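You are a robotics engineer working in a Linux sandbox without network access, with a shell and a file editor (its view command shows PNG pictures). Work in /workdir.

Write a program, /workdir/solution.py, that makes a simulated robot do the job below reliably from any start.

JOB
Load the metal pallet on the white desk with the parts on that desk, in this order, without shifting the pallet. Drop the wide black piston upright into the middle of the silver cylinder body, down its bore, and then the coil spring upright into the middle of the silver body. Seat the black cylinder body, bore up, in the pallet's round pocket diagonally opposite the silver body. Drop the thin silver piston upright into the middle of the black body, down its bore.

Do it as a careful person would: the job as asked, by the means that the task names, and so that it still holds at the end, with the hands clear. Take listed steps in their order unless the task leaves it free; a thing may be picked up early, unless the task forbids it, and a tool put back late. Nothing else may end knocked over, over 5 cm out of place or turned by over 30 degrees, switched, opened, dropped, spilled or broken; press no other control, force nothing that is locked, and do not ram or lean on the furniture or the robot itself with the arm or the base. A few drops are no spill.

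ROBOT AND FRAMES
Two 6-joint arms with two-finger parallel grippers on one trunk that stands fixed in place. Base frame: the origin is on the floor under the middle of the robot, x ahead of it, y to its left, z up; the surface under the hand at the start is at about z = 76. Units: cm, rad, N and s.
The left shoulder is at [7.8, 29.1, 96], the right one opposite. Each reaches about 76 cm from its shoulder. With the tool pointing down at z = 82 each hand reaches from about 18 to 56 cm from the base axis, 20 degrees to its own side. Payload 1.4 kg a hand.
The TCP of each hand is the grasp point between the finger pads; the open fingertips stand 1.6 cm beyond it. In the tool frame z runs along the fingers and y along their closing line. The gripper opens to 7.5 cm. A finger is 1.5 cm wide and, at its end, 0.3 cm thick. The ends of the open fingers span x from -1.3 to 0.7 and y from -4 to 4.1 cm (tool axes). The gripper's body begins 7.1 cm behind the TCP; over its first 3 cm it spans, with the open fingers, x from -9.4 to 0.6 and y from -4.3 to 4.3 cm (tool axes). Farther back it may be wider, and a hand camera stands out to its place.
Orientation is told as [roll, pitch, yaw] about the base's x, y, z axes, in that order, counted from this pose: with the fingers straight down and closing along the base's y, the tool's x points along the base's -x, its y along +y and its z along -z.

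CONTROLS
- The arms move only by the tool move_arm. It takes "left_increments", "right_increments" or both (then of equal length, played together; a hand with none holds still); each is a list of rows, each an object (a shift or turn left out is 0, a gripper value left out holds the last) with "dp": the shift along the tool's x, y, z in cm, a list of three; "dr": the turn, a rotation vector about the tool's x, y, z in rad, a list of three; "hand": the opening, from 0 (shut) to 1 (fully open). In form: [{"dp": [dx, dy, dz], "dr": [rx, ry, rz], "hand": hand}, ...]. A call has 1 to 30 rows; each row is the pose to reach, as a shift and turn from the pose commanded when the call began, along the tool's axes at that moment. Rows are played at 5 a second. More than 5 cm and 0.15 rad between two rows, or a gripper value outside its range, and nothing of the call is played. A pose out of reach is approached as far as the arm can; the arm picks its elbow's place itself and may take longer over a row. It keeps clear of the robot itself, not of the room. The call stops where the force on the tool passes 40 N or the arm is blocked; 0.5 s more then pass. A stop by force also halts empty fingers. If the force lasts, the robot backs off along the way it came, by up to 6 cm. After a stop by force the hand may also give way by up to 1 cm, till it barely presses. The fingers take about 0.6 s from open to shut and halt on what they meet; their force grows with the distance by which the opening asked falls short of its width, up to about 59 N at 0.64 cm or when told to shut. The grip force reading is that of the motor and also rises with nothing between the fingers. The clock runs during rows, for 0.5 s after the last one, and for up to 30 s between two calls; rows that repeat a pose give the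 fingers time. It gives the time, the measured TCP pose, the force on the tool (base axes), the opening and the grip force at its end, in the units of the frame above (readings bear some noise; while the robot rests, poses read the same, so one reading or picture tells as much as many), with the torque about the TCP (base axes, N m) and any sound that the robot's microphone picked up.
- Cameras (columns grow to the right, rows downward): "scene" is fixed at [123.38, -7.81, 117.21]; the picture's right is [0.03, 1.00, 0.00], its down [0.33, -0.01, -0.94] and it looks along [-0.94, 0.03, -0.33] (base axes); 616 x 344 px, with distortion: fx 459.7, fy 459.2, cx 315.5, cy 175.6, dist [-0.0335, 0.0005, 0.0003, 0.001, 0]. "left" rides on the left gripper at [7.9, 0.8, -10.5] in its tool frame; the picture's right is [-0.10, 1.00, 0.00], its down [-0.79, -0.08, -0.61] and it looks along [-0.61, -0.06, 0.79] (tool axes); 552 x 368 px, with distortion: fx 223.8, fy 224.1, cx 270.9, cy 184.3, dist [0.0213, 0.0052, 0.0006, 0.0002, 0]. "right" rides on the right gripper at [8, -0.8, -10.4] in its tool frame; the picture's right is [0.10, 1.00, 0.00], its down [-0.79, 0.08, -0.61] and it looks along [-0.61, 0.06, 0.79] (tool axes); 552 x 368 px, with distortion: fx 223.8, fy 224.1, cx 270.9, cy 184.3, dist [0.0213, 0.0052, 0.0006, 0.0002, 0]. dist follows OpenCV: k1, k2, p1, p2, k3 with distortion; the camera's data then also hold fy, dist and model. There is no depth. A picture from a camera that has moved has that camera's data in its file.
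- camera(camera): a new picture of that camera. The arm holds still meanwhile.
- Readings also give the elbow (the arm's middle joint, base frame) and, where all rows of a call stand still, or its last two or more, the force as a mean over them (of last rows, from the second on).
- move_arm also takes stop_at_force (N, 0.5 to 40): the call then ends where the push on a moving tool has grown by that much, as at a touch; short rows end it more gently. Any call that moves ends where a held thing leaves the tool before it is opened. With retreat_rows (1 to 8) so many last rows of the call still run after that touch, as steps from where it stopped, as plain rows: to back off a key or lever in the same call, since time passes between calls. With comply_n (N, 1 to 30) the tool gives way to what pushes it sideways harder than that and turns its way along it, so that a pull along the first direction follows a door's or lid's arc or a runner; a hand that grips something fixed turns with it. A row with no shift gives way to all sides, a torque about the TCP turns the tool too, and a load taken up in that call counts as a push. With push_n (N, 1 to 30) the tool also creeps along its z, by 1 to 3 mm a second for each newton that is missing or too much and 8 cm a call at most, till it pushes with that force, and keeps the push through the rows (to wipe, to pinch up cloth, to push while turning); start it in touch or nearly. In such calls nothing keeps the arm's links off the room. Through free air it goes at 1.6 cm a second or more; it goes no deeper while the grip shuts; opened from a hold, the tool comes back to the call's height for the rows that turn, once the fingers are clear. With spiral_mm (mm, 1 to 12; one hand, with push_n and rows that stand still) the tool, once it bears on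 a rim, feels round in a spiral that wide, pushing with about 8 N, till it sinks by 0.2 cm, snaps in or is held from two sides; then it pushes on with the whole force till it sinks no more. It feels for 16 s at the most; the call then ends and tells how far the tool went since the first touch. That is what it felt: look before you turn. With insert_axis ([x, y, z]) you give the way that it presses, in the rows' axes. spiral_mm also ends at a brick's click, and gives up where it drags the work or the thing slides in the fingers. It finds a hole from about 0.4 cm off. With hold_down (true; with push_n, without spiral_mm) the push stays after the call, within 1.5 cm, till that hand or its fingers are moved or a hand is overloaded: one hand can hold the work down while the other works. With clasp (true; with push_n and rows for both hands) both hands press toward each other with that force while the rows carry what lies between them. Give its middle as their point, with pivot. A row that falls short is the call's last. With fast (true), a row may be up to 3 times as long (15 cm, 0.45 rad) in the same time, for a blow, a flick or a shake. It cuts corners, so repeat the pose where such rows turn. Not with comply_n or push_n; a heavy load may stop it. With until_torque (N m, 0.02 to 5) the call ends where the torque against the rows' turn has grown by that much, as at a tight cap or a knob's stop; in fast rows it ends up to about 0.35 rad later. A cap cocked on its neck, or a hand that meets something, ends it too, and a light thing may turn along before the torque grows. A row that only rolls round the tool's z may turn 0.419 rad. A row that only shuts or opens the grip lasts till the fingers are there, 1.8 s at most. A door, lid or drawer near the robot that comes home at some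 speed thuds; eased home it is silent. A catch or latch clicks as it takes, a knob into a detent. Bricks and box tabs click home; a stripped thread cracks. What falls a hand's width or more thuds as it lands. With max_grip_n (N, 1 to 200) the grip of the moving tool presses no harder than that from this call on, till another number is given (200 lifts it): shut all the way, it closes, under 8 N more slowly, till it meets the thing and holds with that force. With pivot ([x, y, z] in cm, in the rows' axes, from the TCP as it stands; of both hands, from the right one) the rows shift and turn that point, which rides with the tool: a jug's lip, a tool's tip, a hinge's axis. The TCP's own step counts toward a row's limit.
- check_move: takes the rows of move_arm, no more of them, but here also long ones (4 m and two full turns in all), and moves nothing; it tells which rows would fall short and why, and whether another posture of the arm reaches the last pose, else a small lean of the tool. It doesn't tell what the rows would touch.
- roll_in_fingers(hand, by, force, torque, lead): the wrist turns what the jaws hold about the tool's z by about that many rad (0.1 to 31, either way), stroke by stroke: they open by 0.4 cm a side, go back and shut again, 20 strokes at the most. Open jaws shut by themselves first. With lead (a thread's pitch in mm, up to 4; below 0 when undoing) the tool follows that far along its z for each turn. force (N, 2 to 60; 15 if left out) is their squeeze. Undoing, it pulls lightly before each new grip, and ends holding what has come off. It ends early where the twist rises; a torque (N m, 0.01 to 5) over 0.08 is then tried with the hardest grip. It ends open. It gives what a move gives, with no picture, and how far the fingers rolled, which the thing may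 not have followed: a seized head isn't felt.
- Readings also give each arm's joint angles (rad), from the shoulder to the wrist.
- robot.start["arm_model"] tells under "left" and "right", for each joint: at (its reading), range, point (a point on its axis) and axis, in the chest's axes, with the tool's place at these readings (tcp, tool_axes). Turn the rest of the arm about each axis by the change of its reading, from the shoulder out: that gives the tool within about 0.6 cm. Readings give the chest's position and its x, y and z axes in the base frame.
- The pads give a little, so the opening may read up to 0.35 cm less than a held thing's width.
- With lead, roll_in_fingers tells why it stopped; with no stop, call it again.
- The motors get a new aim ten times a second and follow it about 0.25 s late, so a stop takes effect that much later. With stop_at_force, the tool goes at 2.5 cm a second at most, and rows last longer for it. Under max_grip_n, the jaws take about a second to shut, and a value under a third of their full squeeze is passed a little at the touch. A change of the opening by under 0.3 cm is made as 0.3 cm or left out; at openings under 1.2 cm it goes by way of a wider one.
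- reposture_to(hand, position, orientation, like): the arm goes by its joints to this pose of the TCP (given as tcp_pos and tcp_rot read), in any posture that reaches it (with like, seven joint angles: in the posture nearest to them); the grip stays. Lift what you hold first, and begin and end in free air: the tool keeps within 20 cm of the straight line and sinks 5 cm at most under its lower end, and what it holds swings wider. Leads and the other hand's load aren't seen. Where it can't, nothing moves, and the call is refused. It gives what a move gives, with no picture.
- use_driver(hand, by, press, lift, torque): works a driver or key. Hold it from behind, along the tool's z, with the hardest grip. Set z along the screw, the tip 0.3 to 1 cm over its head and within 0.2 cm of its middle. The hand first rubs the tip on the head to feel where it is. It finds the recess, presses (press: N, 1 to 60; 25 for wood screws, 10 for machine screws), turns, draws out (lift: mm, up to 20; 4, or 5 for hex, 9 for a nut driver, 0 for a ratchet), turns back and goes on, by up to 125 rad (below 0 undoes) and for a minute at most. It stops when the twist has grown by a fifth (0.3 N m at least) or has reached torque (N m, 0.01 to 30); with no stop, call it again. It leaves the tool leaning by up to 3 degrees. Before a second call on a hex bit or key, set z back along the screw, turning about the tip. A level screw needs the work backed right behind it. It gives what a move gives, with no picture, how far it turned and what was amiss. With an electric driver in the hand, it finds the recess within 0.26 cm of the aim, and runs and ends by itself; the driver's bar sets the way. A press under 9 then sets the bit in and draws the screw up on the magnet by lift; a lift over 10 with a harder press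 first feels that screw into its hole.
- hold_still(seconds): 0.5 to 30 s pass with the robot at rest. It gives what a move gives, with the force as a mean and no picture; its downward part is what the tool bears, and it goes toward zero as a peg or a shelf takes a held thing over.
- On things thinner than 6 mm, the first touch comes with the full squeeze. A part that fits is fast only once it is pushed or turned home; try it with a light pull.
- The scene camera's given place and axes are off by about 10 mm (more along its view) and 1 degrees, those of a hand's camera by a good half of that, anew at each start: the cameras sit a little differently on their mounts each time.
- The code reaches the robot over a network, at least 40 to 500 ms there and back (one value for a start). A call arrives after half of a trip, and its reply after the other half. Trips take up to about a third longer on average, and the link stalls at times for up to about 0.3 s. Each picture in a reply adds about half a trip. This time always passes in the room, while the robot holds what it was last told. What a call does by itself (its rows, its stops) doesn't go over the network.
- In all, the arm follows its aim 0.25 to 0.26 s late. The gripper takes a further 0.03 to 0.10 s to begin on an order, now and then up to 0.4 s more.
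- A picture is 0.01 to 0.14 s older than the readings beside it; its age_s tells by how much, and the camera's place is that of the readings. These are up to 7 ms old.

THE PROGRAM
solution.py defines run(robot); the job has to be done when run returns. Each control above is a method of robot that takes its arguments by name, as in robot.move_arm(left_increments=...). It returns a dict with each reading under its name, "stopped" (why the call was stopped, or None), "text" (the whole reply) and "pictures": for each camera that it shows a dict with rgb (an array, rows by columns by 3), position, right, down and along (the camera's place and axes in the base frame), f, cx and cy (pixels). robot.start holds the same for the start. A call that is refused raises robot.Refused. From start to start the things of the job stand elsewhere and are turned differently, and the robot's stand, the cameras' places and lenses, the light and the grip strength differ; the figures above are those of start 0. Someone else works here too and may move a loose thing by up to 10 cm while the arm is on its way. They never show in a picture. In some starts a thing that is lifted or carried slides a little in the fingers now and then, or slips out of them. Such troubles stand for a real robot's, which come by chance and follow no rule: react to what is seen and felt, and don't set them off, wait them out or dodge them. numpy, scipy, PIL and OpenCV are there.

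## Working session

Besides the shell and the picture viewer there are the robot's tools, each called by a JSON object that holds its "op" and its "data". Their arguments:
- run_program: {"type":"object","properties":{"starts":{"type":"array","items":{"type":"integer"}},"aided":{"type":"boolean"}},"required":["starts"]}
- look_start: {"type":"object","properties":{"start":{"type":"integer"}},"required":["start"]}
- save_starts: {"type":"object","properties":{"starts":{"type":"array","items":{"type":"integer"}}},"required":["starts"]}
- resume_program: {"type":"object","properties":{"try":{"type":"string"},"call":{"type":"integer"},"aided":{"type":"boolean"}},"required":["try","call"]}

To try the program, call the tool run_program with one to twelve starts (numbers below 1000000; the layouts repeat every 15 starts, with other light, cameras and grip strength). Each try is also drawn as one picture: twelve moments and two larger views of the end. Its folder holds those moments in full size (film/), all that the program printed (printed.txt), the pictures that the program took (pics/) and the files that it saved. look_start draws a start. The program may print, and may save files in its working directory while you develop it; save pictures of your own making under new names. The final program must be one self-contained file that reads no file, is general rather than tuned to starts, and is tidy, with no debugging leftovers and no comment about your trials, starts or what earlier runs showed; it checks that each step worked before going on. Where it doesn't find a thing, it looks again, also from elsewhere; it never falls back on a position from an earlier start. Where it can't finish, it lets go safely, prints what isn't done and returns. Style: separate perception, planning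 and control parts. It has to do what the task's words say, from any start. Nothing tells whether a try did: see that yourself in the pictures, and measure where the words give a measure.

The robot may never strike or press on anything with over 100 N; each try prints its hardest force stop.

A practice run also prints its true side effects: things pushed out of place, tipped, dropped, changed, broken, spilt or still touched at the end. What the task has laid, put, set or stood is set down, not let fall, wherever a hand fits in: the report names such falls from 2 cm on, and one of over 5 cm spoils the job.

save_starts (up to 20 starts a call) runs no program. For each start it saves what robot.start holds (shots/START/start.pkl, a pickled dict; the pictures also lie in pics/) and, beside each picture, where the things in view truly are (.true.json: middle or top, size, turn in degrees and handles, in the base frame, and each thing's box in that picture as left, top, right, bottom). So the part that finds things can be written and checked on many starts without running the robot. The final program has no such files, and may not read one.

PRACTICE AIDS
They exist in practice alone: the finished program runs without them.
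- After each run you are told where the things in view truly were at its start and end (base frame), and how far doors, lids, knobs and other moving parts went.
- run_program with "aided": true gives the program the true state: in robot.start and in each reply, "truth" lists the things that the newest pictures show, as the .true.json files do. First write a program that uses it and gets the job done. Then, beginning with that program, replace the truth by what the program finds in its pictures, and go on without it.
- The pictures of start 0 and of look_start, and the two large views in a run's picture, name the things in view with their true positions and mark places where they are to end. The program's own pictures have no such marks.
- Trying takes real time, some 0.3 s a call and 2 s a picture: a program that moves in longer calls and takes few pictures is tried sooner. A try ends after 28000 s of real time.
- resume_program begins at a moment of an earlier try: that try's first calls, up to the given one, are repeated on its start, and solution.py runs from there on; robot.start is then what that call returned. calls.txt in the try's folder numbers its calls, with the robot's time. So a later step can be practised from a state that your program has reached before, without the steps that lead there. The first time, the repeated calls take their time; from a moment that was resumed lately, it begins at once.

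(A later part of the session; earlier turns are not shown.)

View /workdir/view/z.png

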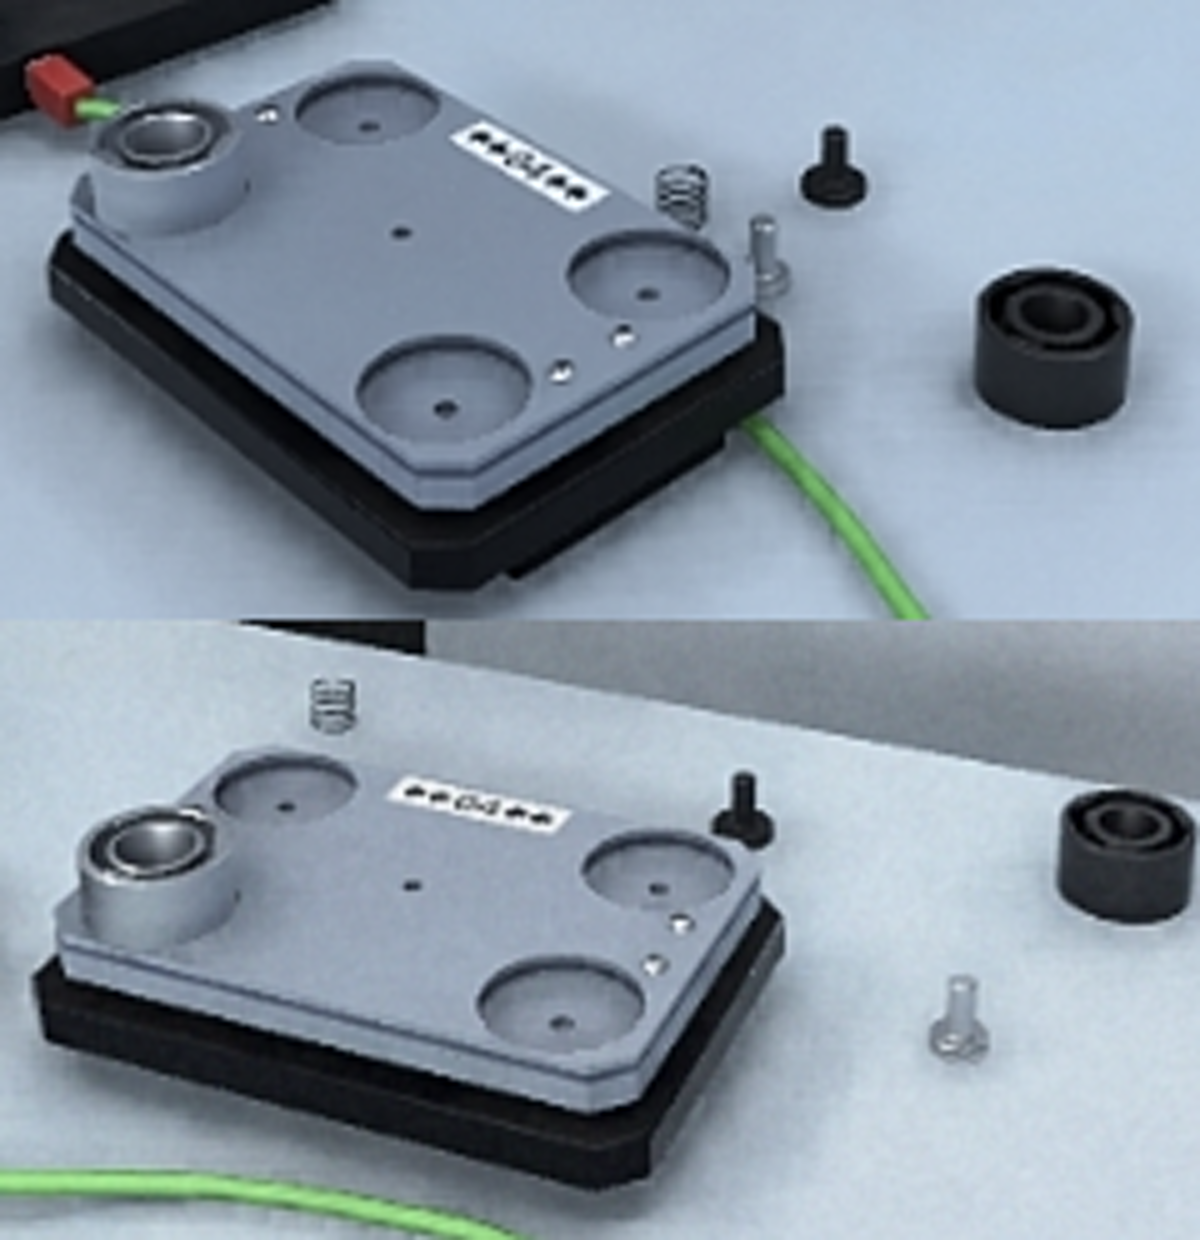

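{"op": "look_start", "data": {"start": 1}}

```text
t: 0.0
left_tcp_pos: [26.57, 6.63, 98.64]
left_tcp_rot: [0.0, -0.009, -0.003]
left_contact_force: [-0.7, 0.6, -0.1]
left_ft_torque: [0.0, -0.03, 0.0]
left_gripper_width: 7.5
left_grasp_force: 0.2
left_joint angles: [0.756, 0.264, 0.0, 1.499, 1.372, 1.576, 0.752]
left_elbow: [12.5, 23.89, 121.51]
right_tcp_pos: [32.78, -21.9, 98.57]
right_tcp_rot: [0.007, 0.0, -0.001]
right_contact_force: [0.2, -0.1, 0.3]
right_ft_torque: [0.0, 0.02, 0.0]
right_gripper_width: 7.5
right_grasp_force: 0.1
right_joint angles: [0.251, 0.188, 0.0, 1.595, 1.356, 1.564, 0.253]
right_elbow: [12.72, -28.3, 121.91]
chest position: [0.0, 0.02, 95.98]
chest axes: [[1.0, 0.0, 0.0], [0.0, 1.0, 0.0], [0.0, 0.0, 1.0]]
pictures: runs/002_start1/pics/000_scene.png, runs/002_start1/pics/000_right.png, runs/002_start1/pics/000_left.png
```

```bash
mkdir -p /workdir/dev; cd /workdir/dev; cat > kin0.py <<'E'
import numpy as np, pickle, json
from scipy.spatial.transform import Rotation as Rot
R0=np.diag([-1.,1,-1])
class Kin:
    def __init__(s,start,side):
        m=start['arm_model'][side]; k=[0,1,3,4,5,6]
        s.q0=np.array(m['at'])[k]; s.rng=np.array(m['range'])[k]
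        c=np.array(start['chest position'])
        s.p=np.array(m['point'])[k]+c; a=np.array(m['axis'])[k]; s.a=a/np.linalg.norm(a,axis=1)[:,None]
        s.tcp=np.array(m['tcp'])+c; s.R=Rot.from_matrix(np.array(m['tool_axes']).T).as_matrix()
    def fk(s,q,jac=False):
        R=np.eye(3);t=np.zeros(3);P=[];A=[]
        for i in range(6):
            P.append(R@s.p[i]+t);A.append(R@s.a[i])
            Ri=Rot.from_rotvec(s.a[i]*(q[i]-s.q0[i])).as_matrix()
            t=t+R@(s.p[i]-Ri@s.p[i]);R=R@Ri
        p=R@s.tcp+t
        if jac:
            P=np.array(P);A=np.array(A)
            return p,R@s.R,np.vstack([np.cross(A,p-P).T,A.T]),P
        return p,R@s.R
    def ik(s,p,R,q=None):
        q=(s.q0 if q is None else q).copy()
        for it in range(100):
            pp,RR,J,_=s.fk(q,True)
            e=np.r_[p-pp,20*Rot.from_matrix(R@RR.T).as_rotvec()]
            if np.abs(e).max()<1e-4: return q,True
            J=J*np.array([1,1,1,20,20,20])[:,None]
            d=np.linalg.solve(J.T@J+0.05*np.eye(6),J.T@e)
            q=np.clip(q+d*min(1,0.3/np.abs(d).max()),s.rng[:,0],s.rng[:,1]); q[2]=max(q[2],0.26)
        return q,False
def orient(yaw,pitch):
    return Rot.from_euler('z',yaw).as_matrix()@Rot.from_euler('y',-pitch).as_matrix()@R0
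def truth(i):
    d={}
    for c in ['scene','left','right']:
        for t in json.load(open(f'/workdir/shots/{i}/pics/000_{c}.true.json'))['things']: d[t['name']]=t
    return d
E
python3 -c "
from kin0 import *
for i in range(15):
    s=pickle.load(open(f'../shots/{i}/start.pkl','rb')); d=truth(i)
    out=[]
    for n,z in [('wide piston',77.6),('coil spring',77.1),('wide-bore cylinder body',82.6),('narrow-bore cylinder body',77.5),('thin piston',77.6),('pallet 04 front right pocket',82.3)]:
        c=np.array(d[n].get('centre',d[n].get('top')));c[2]=z
        r=[]
        for side in ['left','right']:
            k=Kin(s,side); v=c-k.p[0]; yaw=np.arctan2(v[1],v[0])
            # analytic: wrist distance
            for th in range(0,90):
                t=np.radians(th); g=24.06+1.1
                fw=np.hypot(*v[:2])-2-(g*np.sin(t)-4.3*np.cos(t)); up=z+g*np.cos(t)+4.3*np.sin(t)-96
                if np.hypot(fw,up)<51.0: break
            r.append('%3.0f/%2d'%(np.hypot(*v[:2]),th))
        out.append(n[:6]+' '+' '.join(r))
    print('%2d'%i,' | '.join(out))
"
```

```text
 0 wide p  48/ 0  46/ 0 | coil s  47/ 0  56/19 | wide-b  61/31  56/20 | narrow  59/25  78/89 | thin p  57/20  71/56 | pallet  58/24  66/42
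 1 wide p  62/32  59/25 | coil s  66/41  59/24 | wide-b  78/89  60/29 | narrow  68/46  69/50 | thin p  67/45  62/33 | pallet  74/65  66/44
 2 wide p  58/22  47/ 0 | coil s  66/42  53/12 | wide-b  69/49  59/27 | narrow  60/27  77/89 | thin p  46/ 0  50/ 5 | pallet  65/41  67/46
 3 wide p  51/ 7  62/32 | coil s  48/ 0  50/ 5 | wide-b  67/46  65/40 | narrow  58/23  77/89 | thin p  62/31  75/70 | pallet  65/41  74/66
 4 wide p  45/ 0  48/ 0 | coil s  53/12  47/ 0 | wide-b  66/44  62/32 | narrow  69/49  79/89 | thin p  57/21  66/42 | pallet  64/37  71/54
 5 wide p  50/ 6  54/14 | coil s  48/ 0  39/ 0 | wide-b  65/40  49/ 3 | narrow  53/11  66/40 | thin p  61/29  65/38 | pallet  59/28  57/22
 6 wide p  59/25  45/ 0 | coil s  58/23  48/ 1 | wide-b  82/89  62/33 | narrow  67/44  62/31 | thin p  59/25  63/33 | pallet  77/80  68/47
 7 wide p  46/ 0  49/ 2 | coil s  55/16  45/ 0 | wide-b  65/40  54/15 | narrow  55/15  69/49 | thin p  49/ 3  56/18 | pallet  61/31  62/34
 8 wide p  50/ 6  51/ 7 | coil s  53/11  41/ 0 | wide-b  65/40  47/ 0 | narrow  57/21  69/49 | thin p  48/ 0  59/24 | pallet  59/27  55/19
 9 wide p  57/20  46/ 0 | coil s  53/12  60/26 | wide-b  69/49  59/26 | narrow  57/20  74/66 | thin p  47/ 0  50/ 5 | pallet  65/40  67/46
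10 wide p  52/ 9  65/39 | coil s  54/13  48/ 0 | wide-b  61/31  56/20 | narrow  56/18  72/59 | thin p  47/ 0  57/21 | pallet  58/24  66/41
11 wide p  50/ 4  48/ 1 | coil s  59/25  50/ 4 | wide-b  67/44  62/34 | narrow  49/ 2  63/33 | thin p  49/ 1  56/18 | pallet  64/38  72/57
12 wide p  50/ 5  50/ 4 | coil s  50/ 4  54/14 | wide-b  63/36  61/32 | narrow  66/42  80/89 | thin p  60/28  79/89 | pallet  61/31  71/55
13 wide p  49/ 3  41/ 0 | coil s  53/12  45/ 0 | wide-b  65/40  47/ 1 | narrow  56/18  66/40 | thin p  49/ 1  51/ 8 | pallet  59/27  56/19
14 wide p  46/ 0  54/14 | coil s  52/10  53/11 | wide-b  66/42  59/26 | narrow  63/34  81/89 | thin p  53/11  71/54 | pallet  63/34  67/46
```

```bash
cd /workdir; cat > dev/base0.py <<'E'
import numpy as np, pickle, os, time
from scipy.spatial.transform import Rotation as Rot
R0=np.diag([-1.,1,-1])
def orient(yaw,pitch):
    return Rot.from_euler('z',yaw).as_matrix()@Rot.from_euler('y',-pitch).as_matrix()@R0
def rpy(r): return Rot.from_euler('xyz',r).as_matrix()@R0
LOG=[]
class Arm:
    def __init__(s,robot,side):
        s.r=robot;s.side=side;st=robot.start
        s.p=np.array(st[side+'_tcp_pos']);s.R=rpy(st[side+'_tcp_rot']);s.last=st
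    def rows(s,poses,hand=None,**kw):
        rows=[]
        for p,R in poses:
            row=dict(dp=(s.R.T@(p-s.p)).tolist(),dr=Rot.from_matrix(s.R.T@R).as_rotvec().tolist())
            if hand is not None: row['hand']=hand
            rows.append(row)
        r=s.r.move_arm(**{s.side+'_increments':rows},**kw)
        s.p,s.R=poses[-1]; s.last=r
        LOG.append(dict(kind='move',side=s.side,p=s.p,R=s.R,r=r))
        if r['stopped']: print('STOP',r['stopped'])
        return r
    def go(s,p,R=None,hand=None,step=3.,hold=0,**kw):
        p=np.array(p,float);R=s.R if R is None else R
        rv=Rot.from_matrix(s.R.T@R).as_rotvec()
        n=int(max(1,np.ceil(np.linalg.norm(p-s.p)/step),np.ceil(np.linalg.norm(rv)/0.12)))
        return s.rows([(s.p+(p-s.p)*k/n,s.R@Rot.from_rotvec(rv*k/n).as_matrix()) for k in range(1,n+1)]+[(p,R)]*hold,hand,**kw)
    def pos(s): return np.array(s.last[s.side+'_tcp_pos'])
    def rot(s): return rpy(s.last[s.side+'_tcp_rot'])
    def show(s,tag=''):
        print(tag,'t',s.last['t'],'cmd',s.p.round(2),'err',(s.pos()-s.p).round(2),Rot.from_matrix(s.rot()@s.R.T).as_rotvec().round(3),'q',s.last[s.side+'_joint angles'],'F',s.last[s.side+'_contact_force'],'w',s.last[s.side+'_gripper_width'],s.last[s.side+'_grasp_force'])
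def cam(robot,c,tag=''):
    r=robot.camera(camera=c); LOG.append(dict(kind='cam',cam=c,tag=tag,r=r)); return r
def save(robot):
    pickle.dump(dict(start=robot.start,log=LOG),open('log.pkl','wb'))
def thing(robot,n):
    return [t for t in robot.start['truth'] if t['name']==n][0]
E
cat dev/base0.py > solution.py; cat >> solution.py <<'E'
def run(robot):
    print(os.getcwd(), os.listdir('.'), os.path.exists('/workdir/dev'))
    print(type(robot.start['truth']), robot.start['truth'])
    L=Arm(robot,'left'); Rr=Arm(robot,'right')
    r=L.go(L.p,hand=0.5,hold=3); print(r.keys(), r['text'], r['pictures'].keys()); L.show()
    r=cam(robot,'left'); print(r.keys(), r['text'])
    L.go(L.p,hand=0.0,hold=3); L.show(); cam(robot,'left'); cam(robot,'scene')
    L.go(L.p,hand=1.0,hold=3)
    L.go([50,8,95],orient(-0.4,0.0),hold=2); L.show(); cam(robot,'left')
    L.go([52,4,88],orient(-0.5,0.25),hold=2); L.show(); cam(robot,'left')
    L.go([56,-4.8,88],orient(-0.6,0.6),hold=2); L.show(); cam(robot,'left')
    L.go([56,-4.8,85],orient(-0.6,0.6),hold=2); L.show(); cam(robot,'left'); cam(robot,'scene')
    L.go([56,-4.8,90],orient(-0.6,0.6),hold=2)
    L.go([41.9,-1.3,86],orient(-0.7,0.3),hold=2); L.show(); cam(robot,'left')
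    L.go([41.9,-1.3,80],orient(-0.7,0.3),hold=2); L.show(); cam(robot,'left')
    L.go([41.9,-1.3,86],orient(-0.7,0.3),hold=2)
    L.go([47.4,8.3,86],orient(-0.5,0.3),hold=2)
    L.go([47.4,8.3,80],orient(-0.5,0.3),hold=2); L.show(); cam(robot,'left')
    L.go([47.4,8.3,88],orient(-0.5,0.3),hold=2)
    L.go([60.9,15.6,88],orient(-0.25,0.55),hold=2)
    L.go([60.9,15.6,81],orient(-0.25,0.55),hold=2); L.show(); cam(robot,'left')
    L.go([64.3,21.2,83],orient(-0.15,0.55),hold=2); L.show(); cam(robot,'left'); cam(robot,'scene')
    save(robot)
E
```

```text
(no output)
```

{"op": "run_program", "data": {"starts": [0], "aided": true}}

```text
start 0: the program ran to its end; ended at 39 s after 31 calls; force stops 0; side effects: none; picture: runs/003_start0/film.png
truly, at the start (base frame, cm): wide piston middle [41.9, -1.3, 77.0], turned -115.0 degrees; wide-bore cylinder body middle [56.0, -4.8, 80.7], turned 135.0 degrees; coil spring middle [47.4, 8.3, 76.7], turned 86.0 degrees; narrow-bore cylinder body middle [64.3, 21.2, 77.1], turned 5.0 degrees; pallet 04 front right pocket top [59.5, 8.0, 79.4], turned 135.0 degrees; thin piston middle [60.9, 15.6, 77.0], turned -168.0 degrees; enter key middle [40.6, -46.3, 78.5], slid to -0.0 (shut 0.0, open 0.2); laptop middle [44.7, -38.7, 77.2], turned -139.0 degrees; laptop lid middle [56.5, -52.3, 91.0], turned to 112.0 degrees (shut 0.0, open 130.0); workpiece pallet middle [57.8, 1.6, 78.0], turned 135.0 degrees; network plug middle [58.6, -23.8, 77.4], turned -139.0 degrees
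truly, at the end (base frame, cm): wide piston middle [41.9, -1.3, 77.0], turned -115.0 degrees; wide-bore cylinder body middle [56.0, -4.8, 80.7], turned 135.0 degrees; coil spring middle [47.4, 8.3, 76.7], turned 86.0 degrees; narrow-bore cylinder body middle [64.3, 21.2, 77.1], turned 5.0 degrees; pallet 04 front right pocket top [59.5, 8.0, 79.4], turned 135.0 degrees; thin piston middle [60.9, 15.6, 77.0], turned -168.0 degrees; enter key middle [40.6, -46.3, 78.5], slid to -0.0 (shut 0.0, open 0.2); workpiece pallet middle [57.8, 1.6, 78.0], turned 135.0 degrees; laptop middle [44.7, -38.7, 77.2], turned -139.0 degrees; laptop lid middle [56.5, -52.3, 91.0], turned to 112.0 degrees (shut 0.0, open 130.0); network cable middle [76.0, -3.2, 75.0]; network plug middle [58.6, -23.8, 77.4], turned -139.0 degrees
truly, parts that move: enter key slides from 0 (shut) to 2 (open) mm: -0 at the start, -0 to -0 on the way, -0 at the end; laptop lid turns from 0 (shut) to 130 (open) degrees: 112 at the start, 112 to 112 on the way, 112 at the end
, -0.1]
left_mean force: [0.12, -0.01, 0.0]
left_ft_torque: [-0.04, 0.0, 0.01]
left_gripper_width: 3.81
left_grasp_force: 0.1
left_joint angles: [0.489, 0.183, 0.0, 1.602, 1.353, 1.578, 0.489]
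left_elbow: [12.0, 26.82, 122.01]
right_tcp_pos: [27.44, -44.5, 98.24]
right_tcp_rot: [-0.012, 0.0, -0.003]
right_contact_force: [0.1, -0.3, 0.2]
right_mean force: [-0.11, -0.33, -0.27]
right_ft_torque: [0.02, 0.05, -0.04]
right_gripper_width: 7.5
right_grasp_force: 0.0
right_joint angles: [-0.506, 0.086, 0.0, 1.726, 1.323, 1.581, -0.503]
right_elbow: [9.7, -32.12, 122.31]
left joints allow a turn about the tool's z of: [2.618, -1.571]
chest position: [0.0, 0.01, 96.0]
chest axes: [[1.0, 0.0, 0.0], [0.0, 1.0, 0.0], [0.0, 0.0, 1.0]] dict_keys([])
 t 1.7 cmd [29.99 14.98 98.58] err [0.02 0.03 0.  ] [0. 0. 0.] q [0.489, 0.183, 0.0, 1.602, 1.353, 1.578, 0.489] F [0.1, 0.1, -0.1] w 3.81 0.1
dict_keys(['stopped', 'text', 'taken', 'truth', 'pictures']) taken
 t 4.2 cmd [29.99 14.98 98.58] err [0.02 0.03 0.  ] [ 0.    -0.     0.002] q [0.489, 0.183, 0.0, 1.602, 1.353, 1.578, 0.489] F [0.0, -0.3, 0.6] w 0.0 44.9
 t 9.0 cmd [50.  8. 95.] err [-8.21  2.79  1.65] [-0.005 -0.021  0.163] q [0.469, 0.735, 0.0, 0.867, 1.517, 1.578, 0.232] F [-7.6, 4.1, -4.9] w 7.5 0.1
 t 11.4 cmd [52.  4. 88.] err [-7.44  3.24  0.95] [-0.004  0.012  0.172] q [0.529, 0.665, 0.0, 1.281, 0.956, 1.609, 0.195] F [5.1, -3.4, 0.8] w 7.5 0.0
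 t 13.9 cmd [56.  -4.8 88. ] err [-6.12  3.94  2.14] [-0.015 -0.01   0.165] q [0.632, 0.681, 0.0, 1.299, 0.555, 1.677, 0.166] F [-0.4, 0.9, 1.7] w 7.5 0.1
 t 15.8 cmd [56.  -4.8 85. ] err [-5.99  3.83  2.12] [-0.014 -0.008  0.165] q [0.632, 0.716, 0.0, 1.361, 0.459, 1.677, 0.166] F [1.0, -0.6, 0.7] w 7.5 0.1
 t 20.9 cmd [41.9 -1.3 86. ] err [-6.22  1.76  0.86] [ 0.01  -0.005  0.16 ] q [0.792, 0.522, 0.0, 1.6, 0.733, 1.655, 0.236] F [4.1, -3.7, 0.3] w 7.5 0.1
 t 23.1 cmd [41.9 -1.3 80. ] err [-6.15  1.62  1.92] [-0.003 -0.015  0.159] q [0.792, 0.586, 0.0, 1.712, 0.539, 1.655, 0.239] F [0.7, -0.6, 2.1] w 7.5 0.1
 t 28.8 cmd [47.4  8.3 80. ] err [-7.78  2.29  1.77] [ 0.    -0.021  0.168] q [0.532, 0.48, 0.0, 1.894, 0.457, 1.641, 0.187] F [0.0, -0.7, 1.3] w 7.5 0.0
 t 35.5 cmd [60.9 15.6 81. ] err [-9.22  4.39  2.02] [-0.005 -0.018  0.162] q [0.232, 0.553, 0.0, 1.789, 0.236, 1.648, 0.122] F [1.1, -0.1, 2.3] w 7.5 0.1
 t 37.9 cmd [64.3 21.2 83. ] err [-10.37   4.84   1.72] [-0.001 -0.016  0.16 ] q [0.094, 0.569, 0.0, 1.686, 0.323, 1.627, 0.089] F [-2.5, -0.5, 0.3] w 7.5 0.0
```

```bash
cd /workdir; ls -R runs/003_start0 | head -80; head -c 2500 runs/003_start0/printed.txt; cat runs/003_start0/calls.txt | head -12
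```

```text
runs/003_start0:
calls.txt
film
film.png
log.pkl
pics
printed.txt
solution.py

runs/003_start0/film:
00_0s.png
01_5s.png
02_5s.png
03_11s.png
04_17s.png
05_23s.png
06_23s.png
07_29s.png
08_36s.png
09_39s.png
10_39s.png
11_39s.png

runs/003_start0/pics:
000_left.json
000_left.png
000_right.json
000_right.png
000_scene.json
000_scene.png
002_left.json
002_left.png
004_left.json
004_left.png
005_scene.json
005_scene.png
008_left.json
008_left.png
011_left.json
011_left.png
013_left.json
013_left.png
015_left.json
015_left.png
016_scene.json
016_scene.png
019_left.json
019_left.png
022_left.json
022_left.png
027_left.json
027_left.png
032_left.json
032_left.png
034_left.json
034_left.png
035_scene.json
035_scene.png
/workdir/runs/003_start0 ['.link', 'solution.py', 'printed.txt', 'pics'] True
<class 'list'> [{'name': 'wide piston', 'centre': [41.9, -1.3, 77.0], 'size': [2.0, 2.0, 2.1], 'yaw': -115.0, 'tilt': 0, 'foot_top_z': [76.0, 78.1]}, {'name': 'wide-bore cylinder body', 'centre': [56.0, -4.8, 80.7], 'size': [4.0, 4.0, 2.5], 'yaw': 135.0, 'tilt': 0, 'foot_top_z': [79.4, 81.9]}, {'name': 'coil spring', 'centre': [47.4, 8.3, 76.7], 'size': [1.5, 1.5, 1.4], 'yaw': 86.0, 'tilt': 0, 'foot_top_z': [76.0, 77.4]}, {'name': 'narrow-bore cylinder body', 'centre': [64.3, 21.2, 77.1], 'size': [4.0, 4.0, 2.2], 'yaw': 5.0, 'tilt': 0, 'foot_top_z': [76.0, 78.2]}, {'name': 'pallet 04 front right pocket', 'top': [59.5, 8.0, 79.4], 'size': [4.1, 4.1], 'yaw': 135.0}, {'name': 'thin piston', 'centre': [60.9, 15.6, 77.0], 'size': [1.6, 1.6, 2.1], 'yaw': -168.0, 'tilt': 0, 'foot_top_z': [76.0, 78.1]}, {'name': 'enter key', 'centre': [40.6, -46.3, 78.5], 'handles': [[40.6, -46.3, 78.6]], 'moves': 'slides', 'axis': [0.0, 0.0, -1.0], 'now': -0.0, 'shut_open': [0.0, 0.2]}, {'name': 'laptop',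 'centre': [44.7, -38.7, 77.2], 'size': [39.0, 26.8, 2.4], 'yaw': -139.0, 'tilt': 0, 'foot_top_z': [76.0, 78.4]}, {'name': 'laptop lid', 'centre': [56.5, -52.3, 91.0], 'handles': [[59.7, -56.1, 103.2]], 'moves': 'turns', 'axis': [0.75, 0.66, 0.0], 'pivot': [53.2, -48.5, 78.9], 'now': 112.0, 'shut_open': [0.0, 130.0]}, {'name': 'workpiece pallet', 'centre': [57.8, 1.6, 78.0], 'size': [12.2, 17.6, 4.1], 'yaw': 135.0, 'tilt': 0, 'foot_top_z': [76.0, 80.1]}, {'name': 'network plug', 'centre': [58.6, -23.8, 77.4], 'size': [3.3, 1.2, 1.4], 'yaw': -139.0, 'tilt': 0, 'foot_top_z': [76.7, 78.1]}]
dict_keys(['stopped', 'text', 't', 'left_tcp_pos', 'left_tcp_rot', 'left_contact_force', 'left_mean force', 'left_ft_torque', 'left_gripper_width', 'left_grasp_force', 'left_joint angles', 'left_elbow', 'right_tcp_pos', 'right_tcp_rot', 'right_contact_force', 'right_mean force', 'right_ft_torque', 'right_gripper_width', 'right_grasp_force', 'right_joint angles', 'right_elbow', "left joints allow a turn about the tool's z of", 'chest position', 'chest axes', 'truth', 'pictures']) t: 1.7
left_tcp_pos: [30.01, 15.01, 98.58]
left_tcp_rot: [0.004, -0.007, -0.002]
left_contact_force: [0.1, 0.1, -0.1]
left_mean force: [0.12, -0.01, 0.0]
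left_ft_torque: [-0.04, 0.0, 0.01]
left_gripper_width: 3.81
left_grasp_force: 0.1
left_joint angles: [0.489, 0.183, 0.0, 1.602, 1.353, 1.578, 0.489]
left_elbow: [12.0, 26.82, 122.01]
right_tcp_1 1.7 s move_arm
2 2.1 s camera
3 4.2 s move_arm
4 4.5 s camera
5 5.0 s camera
6 7.2 s move_arm
7 9.0 s move_arm
8 9.4 s camera
9 11.4 s move_arm
10 11.7 s camera
11 13.9 s move_arm
12 14.3 s camera
```

View /workdir/runs/003_start0/film.png

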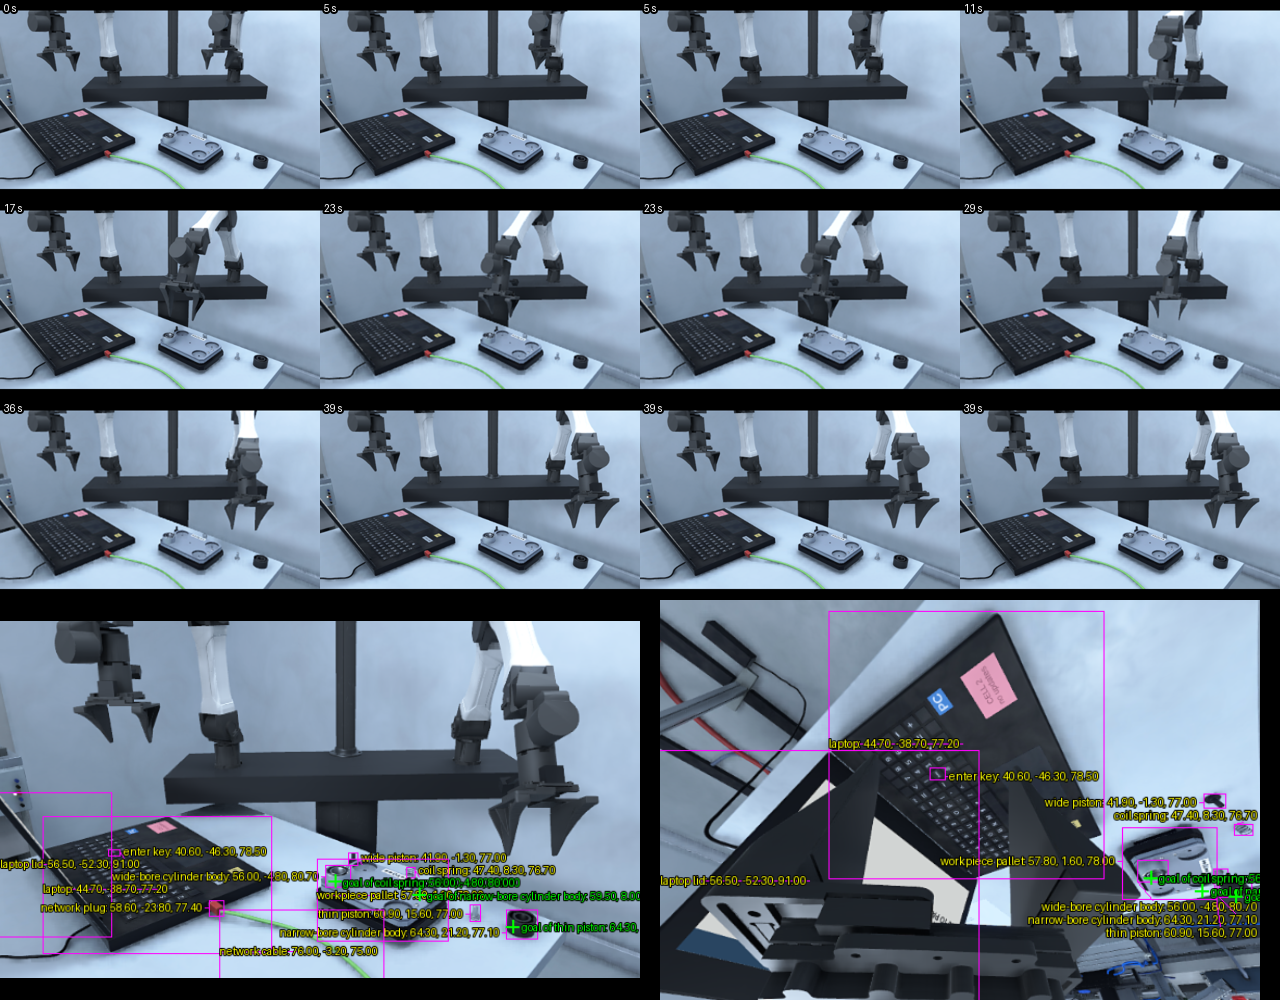

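```bash
cd /workdir; python3 -c "
import pickle,cv2,numpy as np
L=pickle.load(open('runs/003_start0/log.pkl','rb'))['log']
for e in L:
    if e['kind']=='move' and abs(e['r']['t']-9.0)<0.1: print(e['r']['text']); print(e['r'].keys())
ims=[cv2.imread(f'runs/003_start0/pics/{n:03d}_left.png') for n in (2,4,11,15,22,34)]
cv2.imwrite('view/z.png',np.vstack([np.hstack(ims[:3]),np.hstack(ims[3:])]))
"
```

```text
t: 9.0
left_tcp_pos: [41.79, 10.79, 96.65]
left_tcp_rot: [0.002, -0.021, -0.237]
left_contact_force: [-7.6, 4.1, -4.9]
left_ft_torque: [0.02, -0.06, 0.05]
left_gripper_width: 7.5
left_grasp_force: 0.1
left_joint angles: [0.469, 0.735, 0.0, 0.867, 1.517, 1.578, 0.232]
left_elbow: [23.59, 21.09, 115.59]
left hand out of reach, approached as far as the arm can: row 5 (row 5: joint 4 at its end (1 is at the shoulder); short by 0.6 cm and 0.017 rad)
right_tcp_pos: [27.44, -44.51, 98.24]
right_tcp_rot: [-0.012, 0.0, -0.003]
right_contact_force: [-0.4, 0.1, -1.4]
right_ft_torque: [0.02, 0.01, -0.02]
right_gripper_width: 7.5
right_grasp_force: 0.0
right_joint angles: [-0.506, 0.086, 0.0, 1.726, 1.323, 1.581, -0.503]
right_elbow: [9.7, -32.12, 122.31]
left joints allow a turn about the tool's z of: [2.269, -1.745]
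chest position: [0.01, 0.01, 96.0]
chest axes: [[1.0, 0.0, -0.0001], [0.0, 1.0, 0.0], [0.0001, 0.0, 1.0]]
dict_keys(['stopped', 'text', 't', 'left_tcp_pos', 'left_tcp_rot', 'left_contact_force', 'left_ft_torque', 'left_gripper_width', 'left_grasp_force', 'left_joint angles', 'left_elbow', 'left hand out of reach, approached as far as the arm can', 'right_tcp_pos', 'right_tcp_rot', 'right_contact_force', 'right_ft_torque', 'right_gripper_width', 'right_grasp_force', 'right_joint angles', 'right_elbow', "left joints allow a turn about the tool's z of", 'chest position', 'chest axes', 'truth', 'pictures'])
```

View /workdir/view/z.png

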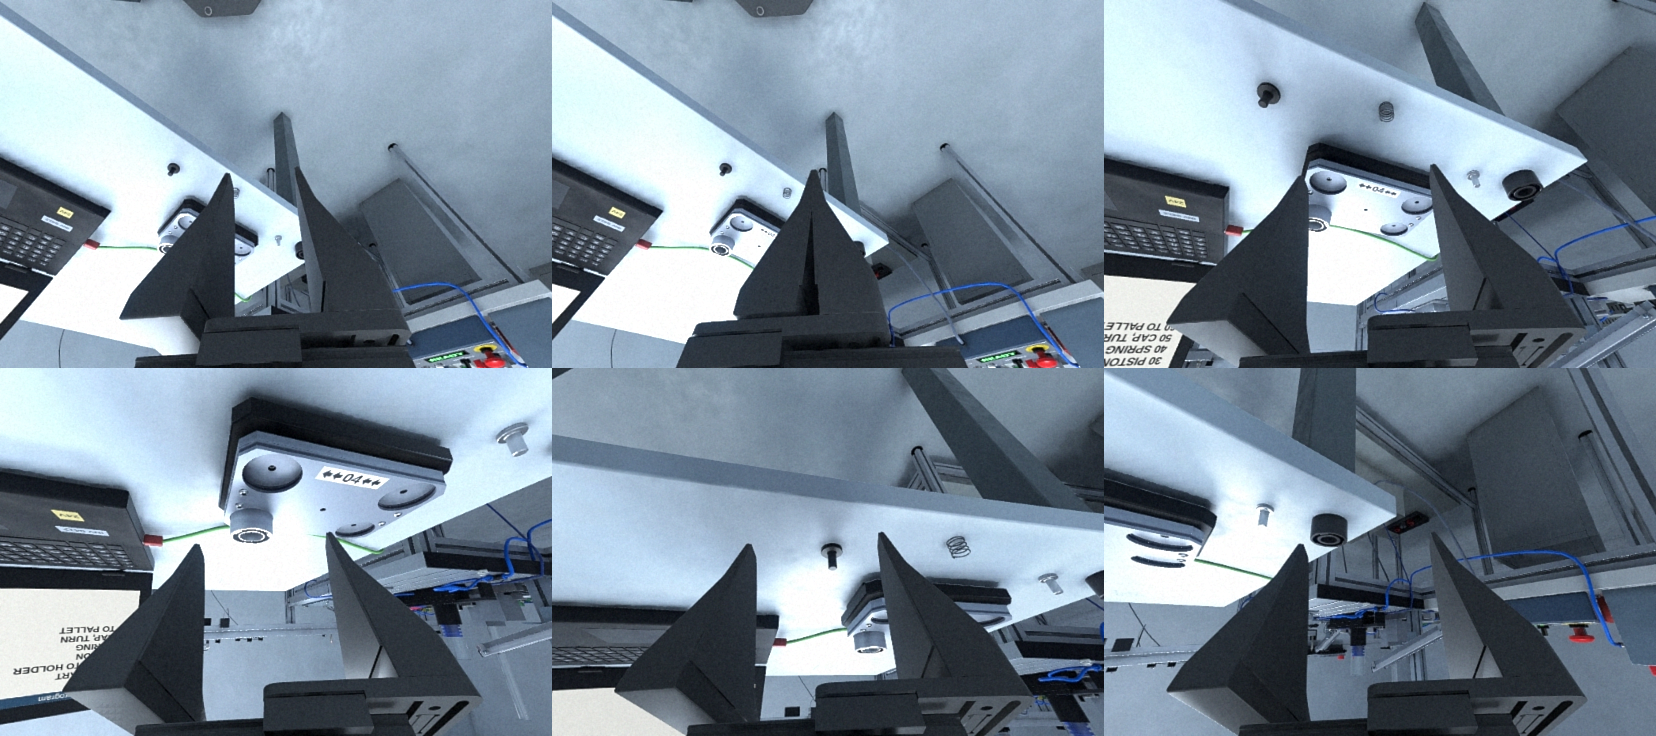

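```bash
cd /workdir/dev; python3 -c "
from kin0 import *
from base0 import rpy
D=pickle.load(open('../runs/003_start0/log.pkl','rb'));k=Kin(D['start'],'left')
for e in D['log']:
    if e['kind']=='move':
        r=e['r'];q=np.array(r['left_joint angles'])[[0,1,3,4,5,6]];p,R=k.fk(q)
        print((p-r['left_tcp_pos']).round(2),Rot.from_matrix(R@rpy(r['left_tcp_rot']).T).as_rotvec().round(3),r['chest position'])
"
cd /workdir; cat > solution.py <<'E'
import sys; sys.path.insert(0,'/workdir/dev')
from base0 import *
from kin0 import Kin
def run(robot):
    for side,tgt,yaw in (('left',[60,8,88],-0.39),('right',[56,-8,88],0.42)):
        A=Arm(robot,side); k=Kin(robot.start,side)
        def jgo(q,n=1,hold=0,tag=''):
            qs=[A.q+(q-A.q)*i/n for i in range(1,n+1)]+[q]*hold
            A.rows([k.fk(x) for x in qs]); A.q=q; LOG[-1]['q']=q; LOG[-1]['tag']=tag
        A.q,_=k.ik(A.p,A.R); home=A.q.copy()
        q,ok=k.ik(np.array(tgt,float),orient(yaw,0.6)); print(q,ok)
        jgo(q,14,2); A.show()
        for d in list(np.arange(1,11))+list(np.arange(9,-11,-1))+list(np.arange(-9,11)):
            jgo(q+0.003*d,1,0,'ramp')
        for i in range(3):
            r=robot.hold_still(seconds=1.0); LOG.append(dict(kind='move',side=side,q=A.q,tag='still',r=r))
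        rng=np.random.default_rng(0)
        for i in range(25):
            jgo(q+rng.normal(size=6)*0.02,2,1,'rand')
        jgo(home,14,2); A.show()
    save(robot)
E
```

```text
[-0.01  0.02 -0.02] [0.001 0.001 0.002] [0.0, 0.01, 96.0]
[-0.01  0.02 -0.02] [ 0.001  0.001 -0.   ] [0.0, 0.01, 96.0]
[-0.02  0.02 -0.02] [0.001 0.001 0.001] [0.0, 0.01, 96.0]
[0.05 0.05 0.04] [-0.001 -0.002 -0.   ] [0.01, 0.01, 96.0]
[ 0.   -0.03  0.04] [-0.001 -0.001 -0.002] [0.0, 0.01, 96.0]
[-0.02  0.03 -0.08] [ 0.001  0.001 -0.001] [0.0, 0.01, 96.0]
[-0.02  0.05 -0.05] [ 0.     0.    -0.001] [0.0, 0.01, 96.0]
[ 0.03 -0.    0.06] [-0.002 -0.001 -0.001] [0.0, 0.01, 96.0]
[-0.01  0.    0.02] [ 0.001 -0.    -0.002] [0.0, 0.01, 96.0]
[0.02 0.03 0.03] [-0.    -0.001  0.002] [0.0, 0.01, 96.0]
[-0.01  0.03 -0.  ] [ 0.001  0.001 -0.   ] [0.0, 0.01, 96.0]
[ 0.03  0.02 -0.01] [ 0.001 -0.002  0.002] [0.0, 0.01, 96.0]
[-0.05  0.06 -0.04] [ 0.001  0.001 -0.   ] [0.0, 0.01, 96.0]
[0.01 0.01 0.01] [-0.    -0.001  0.   ] [0.0, 0.01, 96.0]
[-0.02  0.01 -0.01] [ 0.001 -0.     0.   ] [0.0, 0.01, 96.0]
[-0.   -0.01  0.03] [0.002 0.001 0.   ] [0.0, 0.01, 96.0]
[ 0.04 -0.01  0.03] [-0.     0.     0.001] [0.0, 0.01, 96.0]
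```

{"op": "run_program", "data": {"starts": [0,18]}}

```text
start 0: the program ran to its end; ended at 205 s after 160 calls; force stops 0; side effects: none; picture: runs/004_start0/film.png
truly, at the start (base frame, cm): wide piston middle [41.9, -1.3, 77.0], turned -115.0 degrees; wide-bore cylinder body middle [56.0, -4.8, 80.7], turned 135.0 degrees; coil spring middle [47.4, 8.3, 76.7], turned 86.0 degrees; narrow-bore cylinder body middle [64.3, 21.2, 77.1], turned 5.0 degrees; pallet 04 front right pocket top [59.5, 8.0, 79.4], turned 135.0 degrees; thin piston middle [60.9, 15.6, 77.0], turned -168.0 degrees; enter key middle [40.6, -46.3, 78.5], slid to -0.0 (shut 0.0, open 0.2); laptop middle [44.7, -38.7, 77.2], turned -139.0 degrees; laptop lid middle [56.5, -52.3, 91.0], turned to 112.0 degrees (shut 0.0, open 130.0); workpiece pallet middle [57.8, 1.6, 78.0], turned 135.0 degrees; network plug middle [58.6, -23.8, 77.4], turned -139.0 degrees
truly, at the end (base frame, cm): wide piston middle [41.9, -1.3, 77.0], turned -115.0 degrees; wide-bore cylinder body middle [56.0, -4.8, 80.7], turned 135.0 degrees; coil spring middle [47.4, 8.3, 76.7], turned 86.0 degrees; narrow-bore cylinder body middle [64.3, 21.2, 77.1], turned 5.0 degrees; pallet 04 front right pocket top [59.5, 8.0, 79.4], turned 135.0 degrees; thin piston middle [60.9, 15.6, 77.0], turned -168.0 degrees; enter key middle [40.6, -46.3, 78.5], slid to -0.0 (shut 0.0, open 0.2); laptop middle [44.7, -38.7, 77.2], turned -139.0 degrees; laptop lid middle [56.5, -52.3, 91.0], turned to 112.0 degrees (shut 0.0, open 130.0); workpiece pallet middle [57.8, 1.6, 78.0], turned 135.0 degrees; network plug middle [58.6, -23.8, 77.4], turned -139.0 degrees
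truly, parts that move: enter key slides from 0 (shut) to 2 (open) mm: -0 at the start, -0 to -0 on the way, -0 at the end; laptop lid turns from 0 (shut) to 130 (open) degrees: 112 at the start, 112 to 112 on the way, 112 at the end
[ 0.38657629  0.93184399  0.93560944  0.67398789  1.56881792 -0.00276097] True
 t 3.9 cmd [60.  8. 88.] err [-0.27  0.08  0.4 ] [0.003 0.004 0.007] q [0.387, 0.92, 0.0, 0.939, 0.688, 1.576, 0.003] F [-7.0, 2.0, -0.1] w 7.5 0.2
 t 102.8 cmd [29.99 14.98 98.58] err [ 0.19 -0.15 -0.12] [-0.002  0.004 -0.002] q [0.49, 0.194, 0.0, 1.593, 1.353, 1.574, 0.487] F [2.1, -1.7, 0.5] w 7.5 0.1
[ 0.41369637  0.74846131  1.26299794  0.53023324  1.56723443 -0.00518401] True
 t 106.8 cmd [56. -8. 88.] err [-0.19 -0.08  0.29] [0.002 0.001 0.001] q [0.412, 0.737, 0.0, 1.272, 0.532, 1.564, -0.005] F [-3.2, -1.9, -0.8] w 7.5 0.0
 t 204.8 cmd [ 27.44 -44.5   98.24] err [ 0.3  -0.18 -0.08] [-0.    -0.004 -0.002] q [-0.508, 0.096, 0.0, 1.717, 1.319, 1.58, -0.503] F [3.5, -1.2, 0.5] w 7.5 0.0

start 18: the program ran to its end; ended at 163 s after 160 calls; force stops 0; side effects: none; picture: runs/004_start18/film.png
truly, at the start (base frame, cm): wide piston middle [53.0, 10.5, 77.0], turned 14.0 degrees; wide-bore cylinder body middle [64.8, -2.8, 80.7], turned 135.0 degrees; coil spring middle [44.6, 2.3, 76.7], turned 39.0 degrees; narrow-bore cylinder body middle [63.8, 21.2, 77.1], turned -102.0 degrees; pallet 04 front right pocket top [68.3, 10.0, 79.4], turned 135.0 degrees; thin piston middle [65.9, 14.8, 77.0], turned 122.0 degrees; network plug middle [58.6, -23.8, 77.4], turned -139.0 degrees; laptop middle [44.7, -38.7, 77.2], turned -139.0 degrees; enter key middle [40.6, -46.3, 78.5], slid to -0.0 (shut 0.0, open 0.2); workpiece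 pallet middle [66.5, 3.6, 78.0], turned 135.0 degrees
truly, at the end (base frame, cm): wide piston middle [53.0, 10.5, 77.0], turned 14.0 degrees; wide-bore cylinder body middle [64.8, -2.8, 80.7], turned 135.0 degrees; coil spring middle [44.6, 2.3, 76.7], turned 39.0 degrees; narrow-bore cylinder body middle [63.8, 21.2, 77.1], turned -102.0 degrees; pallet 04 front right pocket top [68.3, 10.0, 79.4], turned 135.0 degrees; thin piston middle [65.9, 14.8, 77.0], turned 122.0 degrees; network plug middle [58.6, -23.8, 77.4], turned -139.0 degrees; laptop middle [44.7, -38.7, 77.2], turned -139.0 degrees; enter key middle [40.6, -46.3, 78.5], slid to -0.0 (shut 0.0, open 0.2); workpiece pallet middle [66.5, 3.6, 78.0], turned 135.0 degrees
truly, parts that move: enter key slides from 0 (shut) to 2 (open) mm: -0 at the start, -0 to -0 on the way, -0 at the end; laptop lid turns from 0 (shut) to 130 (open) degrees: 112 at the start, 112 to 112 on the way, 112 at the end
[ 0.38670012  0.93154037  0.93635452  0.67360334  1.56892747 -0.00276642] True
 t 3.8 cmd [60.  8. 88.] err [-0.51 -0.12  0.34] [0.    0.001 0.001] q [0.393, 0.908, 0.0, 0.967, 0.668, 1.573, 0.002] F [-3.8, 1.0, 0.2] w 7.49 0.1
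 t 81.4 cmd [28.39 17.49 98.51] err [ 0.4  -0.19 -0.14] [-0.002 -0.003 -0.003] q [0.442, 0.115, 0.0, 1.691, 1.346, 1.578, 0.436] F [3.7, -0.8, 0.4] w 7.49 0.0
[ 0.41366406  0.74853953  1.26287806  0.53021121  1.56718707 -0.00519218] True
 t 85.2 cmd [56. -8. 88.] err [-0.14 -0.08  0.52] [ 0.001  0.002 -0.002] q [0.414, 0.74, 0.0, 1.257, 0.548, 1.567, -0.003] F [-6.9, -1.1, -0.1] w 7.49 0.0
 t 163.4 cmd [ 31.68 -10.58  98.56] err [ 0.44  0.1  -0.05] [ 0.005 -0.002  0.001] q [0.571, 0.347, 0.0, 1.393, 1.396, 1.574, 0.564] F [4.8, 1.4, 1.4] w 7.49 0.1
```

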